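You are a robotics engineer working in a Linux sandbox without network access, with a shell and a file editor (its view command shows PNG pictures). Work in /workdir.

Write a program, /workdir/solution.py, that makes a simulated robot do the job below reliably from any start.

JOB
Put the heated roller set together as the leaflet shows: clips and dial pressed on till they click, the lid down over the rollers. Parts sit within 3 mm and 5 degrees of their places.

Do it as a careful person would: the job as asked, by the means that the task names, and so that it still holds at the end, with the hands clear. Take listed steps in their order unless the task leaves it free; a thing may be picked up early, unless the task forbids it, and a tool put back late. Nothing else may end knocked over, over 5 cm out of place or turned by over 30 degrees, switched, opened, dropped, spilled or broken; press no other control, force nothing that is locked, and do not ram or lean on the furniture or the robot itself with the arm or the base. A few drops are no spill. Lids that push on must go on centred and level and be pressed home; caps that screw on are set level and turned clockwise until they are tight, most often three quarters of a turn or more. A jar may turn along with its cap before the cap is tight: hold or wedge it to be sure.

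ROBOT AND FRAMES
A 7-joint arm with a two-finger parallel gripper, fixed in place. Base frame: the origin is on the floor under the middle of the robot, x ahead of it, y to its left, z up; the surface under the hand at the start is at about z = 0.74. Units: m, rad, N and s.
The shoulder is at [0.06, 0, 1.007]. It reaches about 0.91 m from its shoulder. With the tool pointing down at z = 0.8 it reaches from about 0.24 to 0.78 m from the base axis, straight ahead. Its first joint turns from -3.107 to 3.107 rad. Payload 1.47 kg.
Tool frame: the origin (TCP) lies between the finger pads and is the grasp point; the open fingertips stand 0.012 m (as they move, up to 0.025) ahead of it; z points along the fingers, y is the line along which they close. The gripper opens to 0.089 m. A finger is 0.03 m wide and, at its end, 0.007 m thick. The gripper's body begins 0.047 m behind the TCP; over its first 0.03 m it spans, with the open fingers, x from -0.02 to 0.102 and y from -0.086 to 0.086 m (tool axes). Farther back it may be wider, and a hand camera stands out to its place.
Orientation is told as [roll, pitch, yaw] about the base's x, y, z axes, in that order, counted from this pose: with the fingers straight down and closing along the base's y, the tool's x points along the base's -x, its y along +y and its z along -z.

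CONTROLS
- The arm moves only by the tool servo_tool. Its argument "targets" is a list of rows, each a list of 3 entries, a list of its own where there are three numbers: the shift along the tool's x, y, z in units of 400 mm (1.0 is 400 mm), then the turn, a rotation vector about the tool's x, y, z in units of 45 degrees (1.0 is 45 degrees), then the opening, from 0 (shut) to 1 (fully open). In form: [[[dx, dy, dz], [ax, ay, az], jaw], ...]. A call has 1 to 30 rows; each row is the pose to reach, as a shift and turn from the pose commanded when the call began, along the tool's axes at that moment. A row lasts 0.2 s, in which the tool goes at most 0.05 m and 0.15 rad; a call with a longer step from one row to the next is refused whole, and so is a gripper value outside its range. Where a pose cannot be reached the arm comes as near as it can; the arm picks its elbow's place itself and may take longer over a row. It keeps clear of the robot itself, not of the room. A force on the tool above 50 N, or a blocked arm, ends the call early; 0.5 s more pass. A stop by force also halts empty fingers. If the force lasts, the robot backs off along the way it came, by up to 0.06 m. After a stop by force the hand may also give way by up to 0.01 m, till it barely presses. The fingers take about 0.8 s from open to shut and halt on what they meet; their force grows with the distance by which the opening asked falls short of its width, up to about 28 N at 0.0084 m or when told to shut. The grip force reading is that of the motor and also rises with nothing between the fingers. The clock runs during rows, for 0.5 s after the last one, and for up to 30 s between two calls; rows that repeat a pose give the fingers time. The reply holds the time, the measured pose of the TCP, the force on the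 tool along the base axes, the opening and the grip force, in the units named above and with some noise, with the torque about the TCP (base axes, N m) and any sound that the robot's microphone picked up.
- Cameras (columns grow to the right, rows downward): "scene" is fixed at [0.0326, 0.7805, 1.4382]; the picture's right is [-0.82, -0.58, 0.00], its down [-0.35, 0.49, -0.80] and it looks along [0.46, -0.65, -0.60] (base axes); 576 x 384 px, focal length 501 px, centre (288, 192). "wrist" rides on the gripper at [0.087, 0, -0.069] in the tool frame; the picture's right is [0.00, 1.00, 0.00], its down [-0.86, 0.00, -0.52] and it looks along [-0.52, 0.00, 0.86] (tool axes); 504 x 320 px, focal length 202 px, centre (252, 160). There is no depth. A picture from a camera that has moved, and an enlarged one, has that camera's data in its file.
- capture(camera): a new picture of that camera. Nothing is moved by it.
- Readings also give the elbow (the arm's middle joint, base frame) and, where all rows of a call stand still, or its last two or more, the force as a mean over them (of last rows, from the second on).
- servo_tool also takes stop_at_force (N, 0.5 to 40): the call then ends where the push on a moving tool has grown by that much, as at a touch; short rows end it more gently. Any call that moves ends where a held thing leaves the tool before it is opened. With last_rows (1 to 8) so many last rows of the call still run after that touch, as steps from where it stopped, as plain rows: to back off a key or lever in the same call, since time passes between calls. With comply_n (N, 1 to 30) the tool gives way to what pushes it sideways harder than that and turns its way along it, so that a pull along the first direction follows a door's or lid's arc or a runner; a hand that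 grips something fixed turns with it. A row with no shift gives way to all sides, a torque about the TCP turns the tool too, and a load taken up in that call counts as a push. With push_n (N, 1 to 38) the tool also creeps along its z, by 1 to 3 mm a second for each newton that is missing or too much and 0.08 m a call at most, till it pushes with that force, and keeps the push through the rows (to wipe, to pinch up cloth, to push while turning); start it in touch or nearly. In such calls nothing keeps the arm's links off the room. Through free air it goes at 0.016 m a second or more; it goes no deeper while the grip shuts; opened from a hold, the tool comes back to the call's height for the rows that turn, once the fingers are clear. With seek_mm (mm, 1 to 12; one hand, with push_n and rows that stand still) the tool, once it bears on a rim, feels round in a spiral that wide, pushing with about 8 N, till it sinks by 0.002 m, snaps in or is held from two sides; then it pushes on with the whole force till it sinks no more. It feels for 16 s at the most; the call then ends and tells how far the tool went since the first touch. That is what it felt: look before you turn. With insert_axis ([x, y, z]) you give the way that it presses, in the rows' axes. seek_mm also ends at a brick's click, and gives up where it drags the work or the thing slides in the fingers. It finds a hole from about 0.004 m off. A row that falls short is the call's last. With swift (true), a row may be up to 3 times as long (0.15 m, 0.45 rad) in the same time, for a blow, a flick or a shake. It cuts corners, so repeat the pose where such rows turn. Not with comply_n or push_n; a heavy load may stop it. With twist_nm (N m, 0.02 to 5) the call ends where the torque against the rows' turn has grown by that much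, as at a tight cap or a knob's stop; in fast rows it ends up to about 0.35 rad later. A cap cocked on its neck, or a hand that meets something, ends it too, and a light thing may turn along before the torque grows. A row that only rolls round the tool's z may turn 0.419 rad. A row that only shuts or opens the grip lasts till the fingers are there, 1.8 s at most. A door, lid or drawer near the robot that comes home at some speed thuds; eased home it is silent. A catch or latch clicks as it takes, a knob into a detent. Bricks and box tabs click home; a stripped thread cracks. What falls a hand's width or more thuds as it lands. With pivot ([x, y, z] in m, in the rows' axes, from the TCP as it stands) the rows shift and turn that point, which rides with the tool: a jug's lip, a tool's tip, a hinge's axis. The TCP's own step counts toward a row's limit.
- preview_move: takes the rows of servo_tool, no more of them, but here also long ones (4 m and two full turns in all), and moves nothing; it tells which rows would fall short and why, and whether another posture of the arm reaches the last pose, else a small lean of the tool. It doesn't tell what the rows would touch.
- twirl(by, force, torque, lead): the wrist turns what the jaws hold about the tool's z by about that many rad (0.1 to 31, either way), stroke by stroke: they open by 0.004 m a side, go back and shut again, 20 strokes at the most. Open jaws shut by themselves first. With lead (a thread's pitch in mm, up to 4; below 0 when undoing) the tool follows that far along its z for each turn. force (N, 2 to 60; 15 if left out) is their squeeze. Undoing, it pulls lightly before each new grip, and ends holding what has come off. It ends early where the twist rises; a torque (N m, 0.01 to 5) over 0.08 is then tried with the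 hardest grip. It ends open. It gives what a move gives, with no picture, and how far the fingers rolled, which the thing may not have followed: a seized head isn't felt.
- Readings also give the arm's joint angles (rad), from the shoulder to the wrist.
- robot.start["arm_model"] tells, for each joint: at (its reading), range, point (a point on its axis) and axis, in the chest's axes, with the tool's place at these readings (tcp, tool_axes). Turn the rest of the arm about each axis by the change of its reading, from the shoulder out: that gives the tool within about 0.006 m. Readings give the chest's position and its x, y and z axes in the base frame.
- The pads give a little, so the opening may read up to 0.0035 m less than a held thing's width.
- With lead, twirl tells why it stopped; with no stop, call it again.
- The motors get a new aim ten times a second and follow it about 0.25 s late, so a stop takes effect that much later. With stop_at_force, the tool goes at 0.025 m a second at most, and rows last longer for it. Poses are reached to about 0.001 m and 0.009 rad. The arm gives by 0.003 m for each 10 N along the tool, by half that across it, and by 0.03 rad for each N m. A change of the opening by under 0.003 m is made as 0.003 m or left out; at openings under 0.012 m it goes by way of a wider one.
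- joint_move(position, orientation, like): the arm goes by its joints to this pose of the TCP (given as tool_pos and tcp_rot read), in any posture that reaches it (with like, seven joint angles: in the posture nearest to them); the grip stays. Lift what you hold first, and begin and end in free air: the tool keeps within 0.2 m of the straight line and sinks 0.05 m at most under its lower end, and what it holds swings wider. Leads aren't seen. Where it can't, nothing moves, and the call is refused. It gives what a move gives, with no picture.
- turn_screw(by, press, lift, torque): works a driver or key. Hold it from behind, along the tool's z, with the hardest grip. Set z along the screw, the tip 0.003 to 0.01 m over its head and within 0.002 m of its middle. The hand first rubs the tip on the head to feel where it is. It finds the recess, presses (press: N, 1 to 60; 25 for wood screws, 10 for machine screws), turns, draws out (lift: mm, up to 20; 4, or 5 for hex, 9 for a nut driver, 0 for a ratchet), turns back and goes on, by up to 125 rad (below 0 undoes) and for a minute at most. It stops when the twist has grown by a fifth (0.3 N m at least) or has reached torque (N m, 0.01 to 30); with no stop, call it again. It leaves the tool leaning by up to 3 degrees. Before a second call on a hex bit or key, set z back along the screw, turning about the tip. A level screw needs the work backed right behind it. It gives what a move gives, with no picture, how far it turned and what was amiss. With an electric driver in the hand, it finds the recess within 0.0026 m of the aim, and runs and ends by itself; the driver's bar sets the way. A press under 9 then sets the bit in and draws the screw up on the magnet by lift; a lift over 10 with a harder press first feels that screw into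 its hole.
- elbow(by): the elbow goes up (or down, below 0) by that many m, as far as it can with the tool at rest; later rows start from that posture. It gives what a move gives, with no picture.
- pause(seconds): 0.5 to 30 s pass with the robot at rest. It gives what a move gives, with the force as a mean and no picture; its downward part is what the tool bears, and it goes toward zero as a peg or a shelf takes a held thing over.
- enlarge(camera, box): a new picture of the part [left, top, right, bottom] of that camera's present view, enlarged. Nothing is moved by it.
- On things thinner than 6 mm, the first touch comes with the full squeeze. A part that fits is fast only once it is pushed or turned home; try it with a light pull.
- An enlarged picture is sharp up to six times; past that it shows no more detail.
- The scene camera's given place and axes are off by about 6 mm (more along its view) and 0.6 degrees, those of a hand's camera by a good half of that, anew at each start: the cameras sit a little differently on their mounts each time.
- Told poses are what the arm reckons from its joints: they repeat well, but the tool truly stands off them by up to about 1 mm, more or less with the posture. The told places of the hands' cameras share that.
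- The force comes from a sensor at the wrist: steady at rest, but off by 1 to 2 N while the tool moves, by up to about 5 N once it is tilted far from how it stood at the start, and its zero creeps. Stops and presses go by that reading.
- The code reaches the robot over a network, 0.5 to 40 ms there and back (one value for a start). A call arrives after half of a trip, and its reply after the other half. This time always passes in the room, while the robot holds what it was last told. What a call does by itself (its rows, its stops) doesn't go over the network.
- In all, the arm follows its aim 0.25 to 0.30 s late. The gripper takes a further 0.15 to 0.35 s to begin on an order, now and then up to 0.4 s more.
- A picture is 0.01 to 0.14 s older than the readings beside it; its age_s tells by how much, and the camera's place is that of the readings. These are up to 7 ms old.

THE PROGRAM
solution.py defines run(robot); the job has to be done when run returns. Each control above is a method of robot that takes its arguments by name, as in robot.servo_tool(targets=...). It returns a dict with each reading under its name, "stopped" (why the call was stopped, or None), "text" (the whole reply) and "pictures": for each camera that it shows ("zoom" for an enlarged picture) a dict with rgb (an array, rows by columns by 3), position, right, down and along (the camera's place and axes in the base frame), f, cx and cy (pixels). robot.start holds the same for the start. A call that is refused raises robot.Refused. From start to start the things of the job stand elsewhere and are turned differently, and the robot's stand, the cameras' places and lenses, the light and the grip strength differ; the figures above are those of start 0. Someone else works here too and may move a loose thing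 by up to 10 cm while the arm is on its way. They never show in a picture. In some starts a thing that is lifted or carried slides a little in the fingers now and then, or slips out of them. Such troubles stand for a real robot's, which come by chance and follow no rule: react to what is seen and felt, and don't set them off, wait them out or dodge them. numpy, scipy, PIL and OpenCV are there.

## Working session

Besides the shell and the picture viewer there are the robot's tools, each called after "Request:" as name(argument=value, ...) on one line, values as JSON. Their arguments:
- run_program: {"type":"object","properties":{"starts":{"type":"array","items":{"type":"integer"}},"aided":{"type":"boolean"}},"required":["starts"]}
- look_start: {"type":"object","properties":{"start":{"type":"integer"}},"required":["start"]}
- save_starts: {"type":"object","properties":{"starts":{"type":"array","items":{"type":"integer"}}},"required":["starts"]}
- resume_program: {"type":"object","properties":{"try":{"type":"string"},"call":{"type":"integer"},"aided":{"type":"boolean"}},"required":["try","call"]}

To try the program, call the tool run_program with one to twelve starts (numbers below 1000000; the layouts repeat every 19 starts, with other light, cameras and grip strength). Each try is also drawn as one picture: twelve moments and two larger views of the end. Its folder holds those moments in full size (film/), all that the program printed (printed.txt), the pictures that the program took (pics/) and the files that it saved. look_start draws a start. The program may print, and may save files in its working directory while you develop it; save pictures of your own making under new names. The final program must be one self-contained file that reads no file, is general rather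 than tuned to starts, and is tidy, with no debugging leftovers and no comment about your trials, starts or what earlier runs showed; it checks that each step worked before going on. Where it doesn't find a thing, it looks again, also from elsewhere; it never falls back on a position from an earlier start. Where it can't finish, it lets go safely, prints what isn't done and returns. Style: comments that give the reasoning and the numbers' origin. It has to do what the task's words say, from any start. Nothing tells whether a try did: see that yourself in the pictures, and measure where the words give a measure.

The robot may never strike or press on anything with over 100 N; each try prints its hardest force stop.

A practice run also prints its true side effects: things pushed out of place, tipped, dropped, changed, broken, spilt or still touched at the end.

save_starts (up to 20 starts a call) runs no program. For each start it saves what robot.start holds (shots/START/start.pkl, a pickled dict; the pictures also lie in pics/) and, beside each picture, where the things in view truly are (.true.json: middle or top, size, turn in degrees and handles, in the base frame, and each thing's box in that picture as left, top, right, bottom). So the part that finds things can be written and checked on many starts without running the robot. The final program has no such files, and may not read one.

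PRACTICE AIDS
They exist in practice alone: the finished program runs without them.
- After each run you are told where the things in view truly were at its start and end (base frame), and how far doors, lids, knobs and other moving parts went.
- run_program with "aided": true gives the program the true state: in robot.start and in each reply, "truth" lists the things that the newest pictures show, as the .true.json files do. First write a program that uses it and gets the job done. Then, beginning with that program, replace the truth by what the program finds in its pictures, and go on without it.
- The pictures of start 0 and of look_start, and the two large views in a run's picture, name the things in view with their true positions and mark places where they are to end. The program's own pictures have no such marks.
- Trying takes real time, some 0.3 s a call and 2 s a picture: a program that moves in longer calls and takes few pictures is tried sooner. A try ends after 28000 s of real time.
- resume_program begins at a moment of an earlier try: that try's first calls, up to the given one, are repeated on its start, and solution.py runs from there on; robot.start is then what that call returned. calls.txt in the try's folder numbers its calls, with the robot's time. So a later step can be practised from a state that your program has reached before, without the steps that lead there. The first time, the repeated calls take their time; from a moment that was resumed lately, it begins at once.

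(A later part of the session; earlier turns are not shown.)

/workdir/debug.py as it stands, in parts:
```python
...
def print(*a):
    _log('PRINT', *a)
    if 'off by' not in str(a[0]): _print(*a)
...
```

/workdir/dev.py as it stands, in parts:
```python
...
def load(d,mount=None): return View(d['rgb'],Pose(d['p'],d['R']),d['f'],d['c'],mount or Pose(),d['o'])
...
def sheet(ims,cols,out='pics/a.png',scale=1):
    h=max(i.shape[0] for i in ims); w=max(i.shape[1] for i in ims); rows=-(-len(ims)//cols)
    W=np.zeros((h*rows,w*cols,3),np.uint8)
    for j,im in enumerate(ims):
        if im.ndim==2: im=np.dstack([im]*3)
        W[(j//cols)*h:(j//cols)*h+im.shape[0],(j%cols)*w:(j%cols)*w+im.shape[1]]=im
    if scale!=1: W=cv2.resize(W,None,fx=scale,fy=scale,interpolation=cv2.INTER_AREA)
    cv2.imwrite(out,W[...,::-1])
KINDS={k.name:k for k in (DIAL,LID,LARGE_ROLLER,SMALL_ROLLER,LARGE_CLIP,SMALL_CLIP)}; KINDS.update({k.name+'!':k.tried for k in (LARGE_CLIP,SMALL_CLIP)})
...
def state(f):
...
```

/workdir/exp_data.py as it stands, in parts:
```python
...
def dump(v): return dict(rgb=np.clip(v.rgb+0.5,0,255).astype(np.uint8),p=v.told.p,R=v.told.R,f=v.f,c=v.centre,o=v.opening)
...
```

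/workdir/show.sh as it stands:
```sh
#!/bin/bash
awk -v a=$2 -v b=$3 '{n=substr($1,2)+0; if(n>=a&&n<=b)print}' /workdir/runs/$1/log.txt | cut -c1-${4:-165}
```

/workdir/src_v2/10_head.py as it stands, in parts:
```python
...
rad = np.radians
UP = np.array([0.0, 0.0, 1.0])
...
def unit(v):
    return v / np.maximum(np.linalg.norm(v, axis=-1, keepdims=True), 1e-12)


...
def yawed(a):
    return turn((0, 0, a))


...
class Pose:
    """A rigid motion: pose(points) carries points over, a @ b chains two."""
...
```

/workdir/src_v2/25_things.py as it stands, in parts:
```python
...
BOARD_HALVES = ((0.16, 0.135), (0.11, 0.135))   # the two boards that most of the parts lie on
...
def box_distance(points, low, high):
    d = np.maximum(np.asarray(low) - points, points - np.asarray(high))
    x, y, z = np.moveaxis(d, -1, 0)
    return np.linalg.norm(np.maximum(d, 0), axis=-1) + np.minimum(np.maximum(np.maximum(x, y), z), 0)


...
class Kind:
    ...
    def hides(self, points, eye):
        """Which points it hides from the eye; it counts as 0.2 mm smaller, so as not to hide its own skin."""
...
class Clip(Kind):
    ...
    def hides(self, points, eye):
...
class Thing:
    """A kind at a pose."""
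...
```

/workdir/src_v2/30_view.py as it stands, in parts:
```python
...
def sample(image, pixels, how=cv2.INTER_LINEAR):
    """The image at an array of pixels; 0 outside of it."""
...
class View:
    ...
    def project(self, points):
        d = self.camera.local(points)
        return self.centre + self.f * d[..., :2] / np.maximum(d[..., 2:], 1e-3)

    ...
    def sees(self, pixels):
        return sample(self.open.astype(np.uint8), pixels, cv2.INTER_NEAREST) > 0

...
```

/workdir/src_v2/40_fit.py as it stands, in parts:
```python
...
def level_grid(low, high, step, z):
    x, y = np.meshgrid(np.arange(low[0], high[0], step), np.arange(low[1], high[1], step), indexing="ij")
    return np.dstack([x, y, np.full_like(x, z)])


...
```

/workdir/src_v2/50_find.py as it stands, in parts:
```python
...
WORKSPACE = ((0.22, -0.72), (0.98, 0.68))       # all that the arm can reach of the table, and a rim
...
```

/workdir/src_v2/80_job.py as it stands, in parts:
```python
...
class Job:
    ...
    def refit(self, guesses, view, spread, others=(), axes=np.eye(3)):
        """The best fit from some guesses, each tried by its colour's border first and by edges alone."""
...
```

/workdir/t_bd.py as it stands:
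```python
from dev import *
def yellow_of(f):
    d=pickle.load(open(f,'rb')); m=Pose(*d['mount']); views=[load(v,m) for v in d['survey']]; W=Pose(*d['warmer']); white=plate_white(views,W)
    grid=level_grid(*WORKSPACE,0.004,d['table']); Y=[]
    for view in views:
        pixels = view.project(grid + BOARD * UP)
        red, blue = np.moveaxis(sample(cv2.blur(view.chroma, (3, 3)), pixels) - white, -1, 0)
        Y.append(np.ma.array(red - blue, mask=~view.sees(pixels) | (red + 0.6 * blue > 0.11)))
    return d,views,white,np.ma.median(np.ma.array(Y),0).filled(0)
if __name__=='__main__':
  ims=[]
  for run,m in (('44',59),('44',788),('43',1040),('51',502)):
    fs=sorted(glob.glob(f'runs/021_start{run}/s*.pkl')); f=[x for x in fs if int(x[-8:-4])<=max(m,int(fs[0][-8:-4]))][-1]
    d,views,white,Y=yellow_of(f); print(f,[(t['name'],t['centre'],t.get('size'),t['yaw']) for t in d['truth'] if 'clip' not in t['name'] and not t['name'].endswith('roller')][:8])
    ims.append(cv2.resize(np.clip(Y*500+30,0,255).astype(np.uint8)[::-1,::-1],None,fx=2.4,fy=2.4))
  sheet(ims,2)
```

```bash
cd /workdir; for x in "43 380" "43 608" "43 903" "49 1318" "52 363" "53 842"; do set -- $x; ./show.sh 021_start$1 $(($2-16)) $2 175 | grep "MOVE\|look\|feel\|hand" | tail -4; echo; done
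```

```text
[367] MOVE small clip! [0.452  0.084  0.7568] st0 cost 1.3 m0.004 L35 tw77 w0.032 -> seat [0.6973 0.0817 0.7898] up1 L55 tw81 1s
[372]   look small clip q0.99 [0.  3.6 0.6]mm [ 1.1  0.1 -0.1]deg [0.452  0.0876 0.7573]
[375]   feel 6 free=True off [ 0.   0.1 -0.1] F [-0.3 -0.6 -0.6] o0.0460 click=False
[380]   hand small clip q0.70 [ 0.7 -2.3 -0.3]mm [-2.4  0.7 28.9]deg [0.6984 0.0804 0.8882]

[596] MOVE large clip [ 0.3852 -0.1958  0.7603] st0 cost 1.6 m0.004 L60 tw-77 w0.042 -> seat [0.6715 0.1498 0.79  ] up1 L30 tw-106 4s
[600]   look large clip q0.58 [0.7 0.2 0.3]mm [0.1 1.  0.4]deg [ 0.3859 -0.1956  0.7605]
[603]   feel 6 free=True off [-0.8 -0.2 -0.3] F [-1.1 -0.4 -0.7] o0.0560 click=True
[608]   hand large clip q0.80 [ 1.2  1.5 -1.2]mm [-5.2  1.6 22. ]deg [0.6717 0.1517 0.8853]

[891] MOVE large clip! [ 0.364  -0.344   0.7629] st-1 cost 3.3 m0.004 L50 tw50 w0.042 -> table [0.404  0.318  0.7618] up0 L40 tw47 33s
[895]   look large clip q0.95 [-1.1  0.7  2.3]mm [-0.  -0.1 -0.5]deg [ 0.3629 -0.3433  0.7651]
[898]   feel 6 free=True off [ 0.1 -0.  -0.8] F [-0.7 -0.9 -0.7] o0.0555 click=True
[903]   hand large clip q0.49 [0.7 0.2 0.7]mm [ 13.8 -12.3  -0.8]deg [0.4056 0.2956 0.89  ]

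[1307]   look large clip q0.62 [0.8 0.7 1.4]mm [1.3 1.2 0.8]deg [0.3916 0.2593 0.7616]
[1310]   feel 6 free=True off [-0.  -0.  -0.4] F [0.3 0.4 0.6] o0.0557 click=True
[1318]   hand large clip q0.85 [-3.6  2.8 -0.4]mm [ 5.1  4.  21.6]deg [ 0.3185 -0.3812  0.8891]
[1318] PRINT The hand is not clear: there is no place to put the large clip down.

[353]   look small clip q0.56 [ 0.7 -0.2  3.2]mm [1.6 0.9 0.1]deg [ 0.5204 -0.128   0.7972]
[356]   feel 6 free=True off [ 0.2 -0.   0.1] F [ 0.1 -1.  -0.1] o0.0456 click=False
[363]   hand small clip q0.91 [ 3.6  0.8 -0.3]mm [ -0.3   1.4 -26. ]deg [ 0.6063 -0.1916  0.9264]
[363] PRINT The hand is not clear: there is no place to put the small clip down.

[828] MOVE small clip [ 0.3317 -0.3328  0.7551] st0 cost 1.9 m0.004 L51 tw41 w0.032 -> seat [0.7064 0.0151 0.7889] up1 L40 tw-75 1s
[832]   look small clip q0.57 [-0.4 -0.2 -0.1]mm [-1.2  0.8 -0.5]deg [ 0.3313 -0.333   0.755 ]
[835]   feel 6 free=True off [ 0.1  0.  -0.3] F [-1.3  0.6  0.5] o0.0455 click=False
[842]   hand small clip q0.83 [-0.3  0.  -1.6]mm [-0.1 -0.4 25.1]deg [0.7054 0.0165 0.8845]
```

```bash
cd /workdir; cat > t_tilt.py <<'E'
import pickle,glob,collections,re
C=collections.Counter()
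for d in sorted(glob.glob('runs/021_start*')):
    f=sorted(glob.glob(d+'/s*.pkl'))[0]; T=pickle.load(open(f,'rb'))['truth']
    for t in T: C[t['name'],t['tilt']]+=1
    L=open(d+'/log.txt').read()
    print(d[-2:],'pushes',len(re.findall('push 22',L)),'noclick',len(re.findall('push 22.*click=False',L)),'moves',L.count(' MOVE '))
print(sorted(C.items()))
E
python3 t_tilt.py
```

```text
43 pushes 12 noclick 4 moves 39
44 pushes 9 noclick 2 moves 31
45 pushes 10 noclick 2 moves 25
46 pushes 11 noclick 3 moves 27
47 pushes 10 noclick 2 moves 25
48 pushes 11 noclick 3 moves 33
49 pushes 11 noclick 5 moves 44
50 pushes 13 noclick 7 moves 51
51 pushes 13 noclick 5 moves 42
52 pushes 2 noclick 1 moves 13
53 pushes 12 noclick 4 moves 34
54 pushes 11 noclick 3 moves 35
[(('heat dial', 0), 1), (('large roller', 0), 36), (('large roller clip', 0), 2), (('large roller clip', 90), 34), (('roller warmer', 0), 12), (('small roller', 0), 48), (('small roller clip', 0), 11), (('small roller clip', 90), 37), (('warmer lid', 0), 12)]
```

```bash
cd /workdir; cat > t_asym.py <<'E'
from dev import *
import re
job=state('runs/021_start45/m0059.pkl') if glob.glob('runs/021_start45/m0059.pkl') else state(sorted(glob.glob('runs/021_start45/m*.pkl'))[0])
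out=[]
for d in sorted(glob.glob('runs/021_start*')):
    L=open(d+'/log.txt').read().split('\n'); last=None
    for l in L:
        m=re.match(r'\[(\d+)\]   hand (\w+) clip q([\d.]+)',l)
        if m: last=(int(m[1]),float(m[3]))
        elif ' MOVE ' in l: last=None
        elif 'push 22' in l and last and last[1]>0.85:
            r=pickle.load(open(f'{d}/r{last[0]:04d}.pkl','rb')); v=load(r['view'],Pose(*r['mount'])); job.scene.white=r['white']
            part=Thing(KINDS[r['kind']],Pose(*r['guess'])); closing=v.tool.R[:,1]; across=unit(np.cross(closing,part.pose.R[:,2]))
            seen=job.refit([part],v,(0.001,0.003,0.003,0.1,0.15,0.015),axes=np.c_[closing,np.cross(across,closing),across])
            P=seen.pose if seen.pose.R[2,2]>0 else seen.pose@seen.kind.over
            if 'click=False' in l: P=P@seen.kind.over
            out.append((f'{d}/r{last[0]:04d}.pkl',P.p,P.R,'click=True' in l)); last=None
pickle.dump(out,open('/tmp/asym.pkl','wb')); print(len(out))
E
timeout 570 python3 t_asym.py
cat > t_asym2.py <<'E'
from dev import *
out=pickle.load(open('/tmp/asym.pkl','rb')); ims=[]
for name in ('large clip','small clip'):
  for inner in (0,1):
    for lab in (True,False):
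        tot=0;cnt=0
        for f,p,R,c in out:
            r=pickle.load(open(f,'rb'))
            if r['kind']!=name or c!=lab: continue
            v=load(r['view'],Pose(*r['mount'])); k=KINDS[name]; T=Thing(k,Pose(p,R)); rr=k.radius-0.0026*inner
            a,z=np.meshgrid(np.linspace(-k.half_arc,k.half_arc,400),np.linspace(0.044,0,220))
            n=np.dstack([np.sin(a),np.cos(a),0*a]); pts=T.pose(n*rr+z[...,None]*UP); px=v.project(pts)
            face=(unit(v.camera.p-pts)*(n@R.T)).sum(-1)*(1-2*inner)
            ok=(face>0.2)&v.sees(px)&~T.hides(pts.reshape(-1,3),v.camera.p).reshape(a.shape)
            g=np.log(sample(v.rgb.astype(np.float32).mean(-1),px)+5); w=ok.astype(np.float32)
            g=g-cv2.GaussianBlur(g*w,(0,0),12)/np.maximum(cv2.GaussianBlur(w,(0,0),12),1e-3)
            tot=tot+g*w; cnt=cnt+w
        ims.append(np.clip(128+900*tot/np.maximum(cnt,1),0,255).astype(np.uint8))
sheet([np.pad(i,3) for i in ims],4)
E
timeout 300 python3 t_asym2.py
```

```text
95
```

View /workdir/pics/a.png

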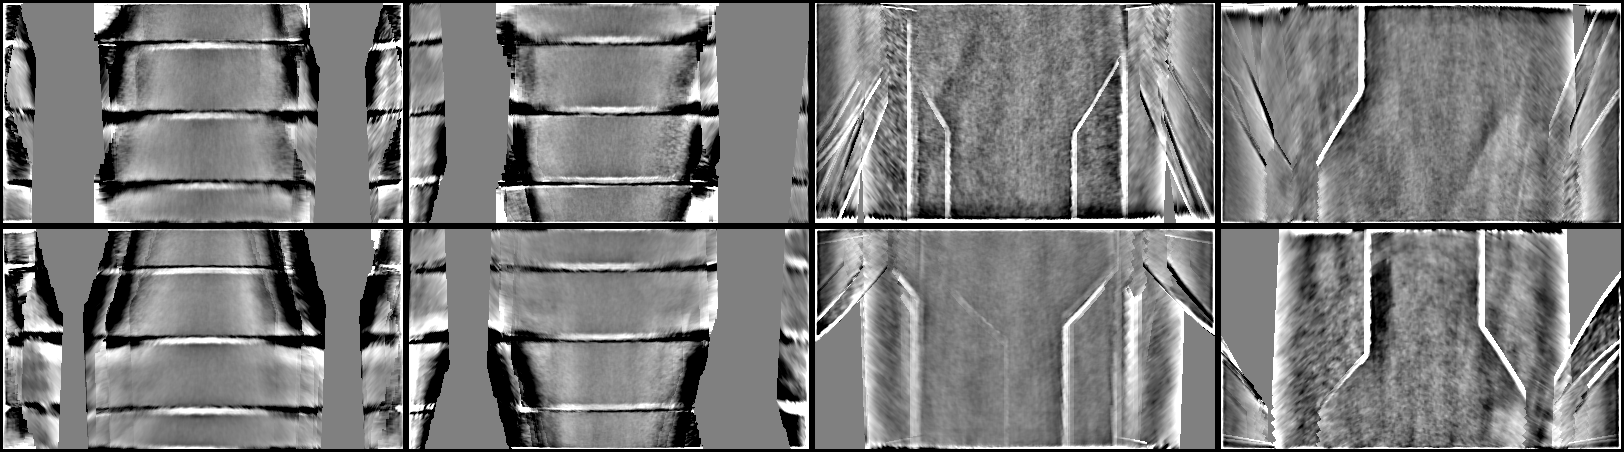

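```bash
cd /workdir; cat > t_bd2.py <<'E'
from t_bd import *
import os
if not os.path.exists('/tmp/yel.pkl'):
    out={}
    for f in sorted(glob.glob('runs/021_start*/s0*.pkl')+glob.glob('runs/021_start*/s1*.pkl')+glob.glob('runs/015_start*/s0*.pkl')):
        try: d,views,white,Y=yellow_of(f); out[f]=Y
        except Exception as e: print(f,e)
    pickle.dump(out,open('/tmp/yel.pkl','wb'))
E
time timeout 570 python3 t_bd2.py
cat > t_bd3.py <<'E'
from dev import *
Y=pickle.load(open('/tmp/yel.pkl','rb')); grid=level_grid(*WORKSPACE,0.004,0)
def board(yellow,half):
        local = level_grid((-0.22, -0.22), (0.221, 0.221), 0.004, 0)
        plan = np.pad(np.clip(yellow, 0.1, 0.28).astype(np.float32), len(local) // 2, "edge")
        def mean(pattern): return cv2.matchTemplate(plan, (pattern / np.abs(pattern).sum()).astype(np.float32), cv2.TM_CCORR)
        found = []
        for yaw in rad(np.arange(-30, 31)):
            points, sides = local @ yawed(yaw), []
            for axis, sign in itertools.product((0, 1), (-1, 1)):
                across = (sign * points[..., axis] - half[axis]) / 0.005
                sides.append(mean(across * np.exp(-across ** 2) * (np.abs(points[..., 1 - axis]) < half[1 - axis])))
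            score = np.mean(sides, 0) + np.min(sides, 0) - 2*mean(1.0*(np.abs(points[..., :2]) < half).all(-1))
            at = np.unravel_index(score.argmax(), score.shape)
            found.append((score[at], grid[at][:2], np.degrees(yaw)))
        return max(found, key=lambda f: f[0])
last=None
for f,y in Y.items():
    r=[board(y,h) for h in BOARD_HALVES]; key=np.r_[r[0][1],r[0][2]/300,r[1][1],r[1][2]/300]
    if last is None or last[0]!=f[:16] or abs(last[1]-key).max()>0.006: print(f[5:],*[f'{s:.3f} {p} {a:.0f} |' for s,p,a in r])
    last=(f[:16],key)
E
time timeout 570 python3 t_bd3.py
```

```text
015_start39/s0126.pkl -0.056 [0.628 0.244] 0 | -0.073 [ 0.604 -0.352] 0 |
015_start40/s0062.pkl -0.098 [0.628 0.348] 0 | -0.100 [ 0.612 -0.272] -2 |
015_start41/s0060.pkl -0.135 [0.684 0.344] -2 | -0.065 [ 0.664 -0.256] -4 |
015_start41/s0224.pkl -0.077 [0.676 0.344] 0 | -0.070 [ 0.664 -0.256] -4 |
015_start41/s0263.pkl -0.132 [0.684 0.344] -2 | -0.065 [ 0.664 -0.256] -4 |
015_start41/s0299.pkl -0.076 [0.676 0.344] 0 | -0.066 [ 0.664 -0.256] -4 |
015_start41/s0338.pkl -0.133 [0.684 0.344] -2 | -0.066 [ 0.664 -0.256] -4 |
015_start41/s0376.pkl -0.074 [0.676 0.344] 0 | -0.067 [ 0.664 -0.256] -4 |
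015_start41/s0413.pkl -0.133 [0.684 0.344] -2 | -0.066 [ 0.664 -0.256] -4 |
015_start41/s0452.pkl -0.081 [0.676 0.344] 0 | -0.065 [ 0.664 -0.256] -4 |
015_start42/s0060.pkl -0.171 [0.728 0.292] 0 | -0.087 [ 0.704 -0.3  ] 0 |
021_start43/s0059.pkl -0.126 [0.68  0.392] -3 | -0.077 [ 0.656 -0.2  ] 0 |
021_start43/s0429.pkl -0.126 [0.68  0.392] 0 | -0.066 [ 0.656 -0.2  ] 0 |
021_start44/s0060.pkl -0.147 [0.676 0.296] 0 | -0.058 [ 0.656 -0.3  ] 0 |
021_start44/s0262.pkl -0.150 [0.684 0.296] -3 | -0.049 [ 0.656 -0.3  ] 0 |
021_start45/s0060.pkl -0.139 [0.684 0.292] -3 | -0.082 [ 0.656 -0.3  ] 0 |
021_start46/s0060.pkl -0.136 [0.684 0.344] -3 | -0.069 [ 0.656 -0.248] 0 |
021_start47/s0059.pkl -0.054 [0.628 0.244] 0 | -0.090 [ 0.596 -0.352] 1 |
021_start48/s0058.pkl -0.136 [0.684 0.292] -3 | -0.068 [ 0.652 -0.3  ] 0 |
021_start49/s0062.pkl -0.092 [0.628 0.396] 0 | -0.082 [ 0.604 -0.2  ] 0 |
021_start50/s0059.pkl -0.138 [0.684 0.344] -3 | -0.125 [ 0.66  -0.248] -5 |
021_start51/s0060.pkl -0.139 [0.684 0.344] -3 | -0.149 [0.628 0.344] 0 |
021_start51/s0539.pkl -0.131 [0.684 0.344] -3 | -0.134 [ 0.656 -0.252] 0 |
021_start51/s0864.pkl -0.132 [0.684 0.344] -3 | -0.142 [ 0.652 -0.252] -1 |
021_start52/s0059.pkl -0.148 [0.676 0.244] 0 | -0.134 [ 0.656 -0.352] 1 |
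021_start52/s0349.pkl -0.146 [0.684 0.24 ] -4 | -0.115 [ 0.648 -0.372] 8 |
021_start53/s0062.pkl -0.091 [0.628 0.34 ] 0 | -0.079 [ 0.604 -0.3  ] 0 |
021_start54/s0061.pkl -0.122 [0.684 0.252] -4 | -0.094 [ 0.656 -0.352] 0 |
real	0m11.325s
user	0m9.635s
sys	0m0.868s

real	1m19.987s
user	1m18.873s
sys	0m1.284s
```

```bash
cd /workdir; cat > t_bd3.py <<'E'
from dev import *
Y=pickle.load(open('/tmp/yel.pkl','rb')); grid=level_grid(*WORKSPACE,0.004,0)
def board(yellow,half):
        local = level_grid((-0.22, -0.22), (0.221, 0.221), 0.004, 0)
        plan = np.pad(np.clip(yellow, 0.13, 0.33).astype(np.float32), len(local) // 2, "edge")
        found = []
        for yaw in rad(np.arange(-30, 31)):
            outside = box_distance(local @ yawed(yaw), (-half[0], -half[1], -1), (*half, 1)) / 0.005
            step, inside = outside * np.exp(-outside ** 2), outside < 0
            score = cv2.matchTemplate(plan, (step / np.abs(step).sum() - 0.5 * inside / inside.sum()).astype(np.float32), cv2.TM_CCORR)
            at = np.unravel_index(score.argmax(), score.shape)
            found.append((score[at], grid[at][:2], np.degrees(yaw)))
        return max(found, key=lambda f: f[0])
last=None
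for f,y in Y.items():
    r=[]
    for h in BOARD_HALVES:
        r.append(board(y,h)); y=np.where(box_distance(Pose((*r[-1][1],0),yawed(rad(r[-1][2]))).local(grid),(-h[0],-h[1],-1),(*h,1))<0.004,1,y)
    key=np.r_[r[0][1],r[0][2]/300,r[1][1],r[1][2]/300]
    if last is None or last[0]!=f[:16] or abs(last[1]-key).max()>0.006: print(f[5:],*[f'{s:.3f} {p} {a:.0f} |' for s,p,a in r])
    last=(f[:16],key)
E
time timeout 570 python3 t_bd3.py
```

```text
015_start39/s0126.pkl 0.020 [0.628 0.244] 0 | 0.027 [ 0.604 -0.352] -1 |
015_start40/s0062.pkl 0.007 [0.628 0.344] 0 | 0.022 [ 0.612 -0.272] -2 |
015_start41/s0060.pkl 0.000 [0.68  0.344] 0 | 0.024 [ 0.664 -0.256] -4 |
015_start42/s0060.pkl 0.000 [0.728 0.292] 0 | 0.026 [ 0.704 -0.3  ] 0 |
021_start43/s0059.pkl -0.006 [0.676 0.392] -2 | 0.025 [ 0.656 -0.2  ] -1 |
021_start44/s0060.pkl -0.012 [0.676 0.296] 0 | 0.030 [ 0.656 -0.3  ] 0 |
021_start44/s0504.pkl -0.015 [0.692 0.296] 0 | 0.031 [ 0.656 -0.3  ] 0 |
021_start44/s0609.pkl -0.016 [0.676 0.296] 0 | 0.030 [ 0.656 -0.3  ] 0 |
021_start44/s0826.pkl -0.015 [0.692 0.296] 0 | 0.032 [ 0.656 -0.3  ] 0 |
021_start44/s0866.pkl -0.014 [0.676 0.296] 0 | 0.031 [ 0.656 -0.3  ] 0 |
021_start44/s0904.pkl -0.017 [0.692 0.296] 0 | 0.032 [ 0.656 -0.3  ] 0 |
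021_start45/s0060.pkl -0.016 [0.68  0.296] 0 | 0.029 [ 0.656 -0.3  ] 0 |
021_start46/s0060.pkl -0.003 [0.68  0.344] 0 | 0.020 [ 0.656 -0.248] 1 |
021_start47/s0059.pkl 0.022 [0.628 0.244] 0 | 0.028 [ 0.596 -0.352] 1 |
021_start48/s0058.pkl -0.004 [0.676 0.296] 0 | 0.020 [ 0.652 -0.3  ] 0 |
021_start48/s0647.pkl -0.008 [0.676 0.292] 0 | 0.020 [ 0.652 -0.3  ] -1 |
021_start48/s0784.pkl -0.008 [0.676 0.292] 0 | 0.020 [ 0.652 -0.3  ] 1 |
021_start49/s0062.pkl 0.008 [0.628 0.396] 0 | 0.021 [ 0.604 -0.2  ] -1 |
021_start50/s0059.pkl -0.015 [0.68  0.344] 0 | 0.027 [ 0.66  -0.248] -5 |
021_start51/s0060.pkl -0.003 [0.68  0.344] 0 | -0.001 [ 0.656 -0.248] 1 |
021_start51/s0774.pkl -0.008 [0.68  0.344] 0 | 0.012 [ 0.652 -0.248] -1 |
021_start52/s0059.pkl -0.005 [0.676 0.244] 0 | 0.017 [ 0.656 -0.348] 1 |
021_start52/s0349.pkl -0.021 [0.676 0.244] -2 | 0.012 [ 0.648 -0.372] 7 |
021_start53/s0062.pkl 0.006 [0.628 0.336] 0 | 0.024 [ 0.604 -0.3  ] 0 |
021_start54/s0061.pkl 0.001 [0.68  0.252] -3 | 0.019 [ 0.656 -0.352] 1 |
real	0m19.713s
user	0m19.588s
sys	0m0.300s
```

```bash
cd /workdir; sed -i 's/return d,views,white,np.ma.median(np.ma.array(Y),0).filled(0)/Y=np.ma.array(Y); return d,views,white,(np.ma.median(Y,0).filled(0),Y.max(0).filled(0))/' t_bd.py; rm /tmp/yel.pkl; python3 t_bd2.py
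cat > t_bd3.py <<'E'
from dev import *
Y=pickle.load(open('/tmp/yel.pkl','rb')); grid=level_grid(*WORKSPACE,0.004,0)
def board(yellow,half):
        local = level_grid((-0.22, -0.22), (0.221, 0.221), 0.004, 0)
        plan = np.pad(np.log(np.clip(yellow, 0.1, 0.5)).astype(np.float32), len(local) // 2, "edge")
        found = []
        for yaw in rad(np.arange(-30, 31)):
            outside = box_distance(local @ yawed(yaw), (-half[0], -half[1], -1), (*half, 1)) / 0.005
            step, inside = outside * np.exp(-outside ** 2), outside < 0
            score = cv2.matchTemplate(plan, (step / np.abs(step).sum() - W * inside / inside.sum()).astype(np.float32), cv2.TM_CCORR)
            at = np.unravel_index(score.argmax(), score.shape)
            found.append((score[at], grid[at][:2], np.degrees(yaw)))
        return max(found, key=lambda f: f[0])
last=None; K=int(sys.argv[1]); W=float(sys.argv[2])
for f,y in Y.items():
    r=[]; y=y[K]
    for h in BOARD_HALVES:
        r.append(board(y,h)); y=np.where(box_distance(Pose((*r[-1][1],0),yawed(rad(r[-1][2]))).local(grid),(-h[0],-h[1],-1),(*h,1))<0.004,1,y)
    key=np.r_[r[0][1],r[0][2]/300,r[1][1],r[1][2]/300]
    if last is None or last[0]!=f[:16] or abs(last[1]-key).max()>0.006: print(f[14:22],*[f'{p[0]:.3f} {p[1]:.3f} {a:.0f} |' for s,p,a in r])
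    last=(f[:16],key)
E
python3 t_bd3.py 1 0.15 > /tmp/a1 & python3 t_bd3.py 0 0.15 > /tmp/a0; wait; paste /tmp/a1 /tmp/a0
```

```text
39/s0126 0.628 0.244 0 | 0.604 -0.352 0 |	39/s0126 0.628 0.244 0 | 0.604 -0.352 0 |
39/s0168 0.620 0.244 0 | 0.604 -0.352 0 |	39/s0168 0.620 0.244 0 | 0.604 -0.352 0 |
40/s0062 0.628 0.344 0 | 0.612 -0.272 -2 |	39/s0526 0.628 0.244 0 | 0.604 -0.352 0 |
40/s0534 0.620 0.348 0 | 0.612 -0.272 -2 |	40/s0062 0.628 0.344 0 | 0.612 -0.272 -2 |
40/s0675 0.628 0.344 0 | 0.612 -0.272 -2 |	41/s0060 0.680 0.344 0 | 0.664 -0.256 -4 |
40/s0713 0.620 0.344 0 | 0.612 -0.272 -2 |	42/s0060 0.728 0.292 0 | 0.704 -0.300 0 |
41/s0060 0.680 0.344 0 | 0.664 -0.256 -4 |	43/s0059 0.676 0.392 -2 | 0.656 -0.200 -1 |
42/s0060 0.728 0.292 0 | 0.704 -0.300 0 |	44/s0060 0.676 0.296 0 | 0.656 -0.300 0 |
43/s0059 0.676 0.392 -2 | 0.656 -0.200 -1 |	45/s0060 0.680 0.296 0 | 0.656 -0.300 0 |
44/s0060 0.680 0.296 0 | 0.656 -0.300 0 |	46/s0060 0.680 0.344 0 | 0.656 -0.252 0 |
45/s0060 0.680 0.296 0 | 0.656 -0.300 0 |	47/s0059 0.628 0.244 0 | 0.596 -0.352 1 |
46/s0060 0.680 0.344 0 | 0.656 -0.248 0 |	48/s0058 0.676 0.296 0 | 0.652 -0.300 0 |
47/s0059 0.628 0.244 0 | 0.596 -0.352 1 |	49/s0062 0.628 0.396 0 | 0.604 -0.200 0 |
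48/s0058 0.680 0.296 0 | 0.652 -0.300 0 |	50/s0059 0.676 0.344 0 | 0.660 -0.248 -5 |
49/s0062 0.628 0.396 0 | 0.604 -0.200 0 |	50/s0839 0.608 -0.244 -5 | 0.628 0.344 0 |
49/s0517 0.620 0.396 0 | 0.604 -0.200 0 |	51/s0060 0.676 0.344 0 | 0.656 -0.252 1 |
50/s0059 0.680 0.348 0 | 0.660 -0.248 -5 |	51/s0864 0.680 0.344 0 | 0.652 -0.252 -1 |
51/s0060 0.676 0.344 0 | 0.656 -0.252 1 |	52/s0059 0.676 0.244 0 | 0.656 -0.348 0 |
52/s0059 0.676 0.244 0 | 0.656 -0.352 1 |	52/s0349 0.676 0.244 0 | 0.648 -0.372 7 |
52/s0349 0.676 0.244 0 | 0.648 -0.372 7 |	53/s0062 0.628 0.340 0 | 0.604 -0.300 1 |
53/s0062 0.628 0.340 0 | 0.604 -0.300 0 |	54/s0061 0.680 0.252 -3 | 0.656 -0.352 1 |
54/s0061 0.680 0.252 -3 | 0.656 -0.352 1 |	
```

```bash
cd /workdir; cat > t_bd4.py <<'E'
from dev import *
Y=pickle.load(open('/tmp/yel.pkl','rb')); grid=level_grid(*WORKSPACE,0.004,0)
ims=[cv2.resize(np.clip(Y[f'runs/{f}.pkl'][1]*600,0,255).astype(np.uint8)[::-1,::-1][20:150,60:190],None,fx=4,fy=4,interpolation=0) for f in ('015_start39/s0126','015_start39/s0168','021_start49/s0517')]
sheet(ims,3)
for f,yc in (('015_start39/s0126',.244),('015_start39/s0168',.244),('021_start49/s0517',.396)):
    y=Y[f'runs/{f}.pkl'][1]; j=int((yc+.72)/.004); p=np.median(y[:,j-25:j+25],1); x=grid[:,0,0]
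    print([(round(a,3),round(b,2)) for a,b in zip(x,p) if .452<a<.48 or .772<a<.81])
E
python3 t_bd4.py | sed 's/np.float[0-9]*//g'
```

```text
[((0.452), (0.29)), ((0.456), (0.29)), ((0.46), (0.3)), ((0.464), (0.31)), ((0.468), (0.32)), ((0.472), (0.07)), ((0.476), (0.09)), ((0.772), (0.0)), ((0.776), (0.0)), ((0.78), (0.0)), ((0.784), (0.0)), ((0.788), (0.22)), ((0.792), (0.34)), ((0.796), (0.37)), ((0.8), (0.36)), ((0.804), (0.35)), ((0.808), (0.36))]
[((0.452), (0.29)), ((0.456), (0.3)), ((0.46), (0.3)), ((0.464), (0.32)), ((0.468), (0.32)), ((0.472), (0.08)), ((0.476), (0.11)), ((0.772), (0.05)), ((0.776), (0.11)), ((0.78), (0.19)), ((0.784), (0.43)), ((0.788), (0.41)), ((0.792), (0.41)), ((0.796), (0.4)), ((0.8), (0.38)), ((0.804), (0.38)), ((0.808), (0.38))]
[((0.452), (0.31)), ((0.456), (0.32)), ((0.46), (0.32)), ((0.464), (0.33)), ((0.468), (0.3)), ((0.472), (0.13)), ((0.476), (0.11)), ((0.772), (0.02)), ((0.776), (0.09)), ((0.78), (0.24)), ((0.784), (0.44)), ((0.788), (0.42)), ((0.792), (0.41)), ((0.796), (0.4)), ((0.8), (0.4)), ((0.804), (0.39)), ((0.808), (0.39))]
```

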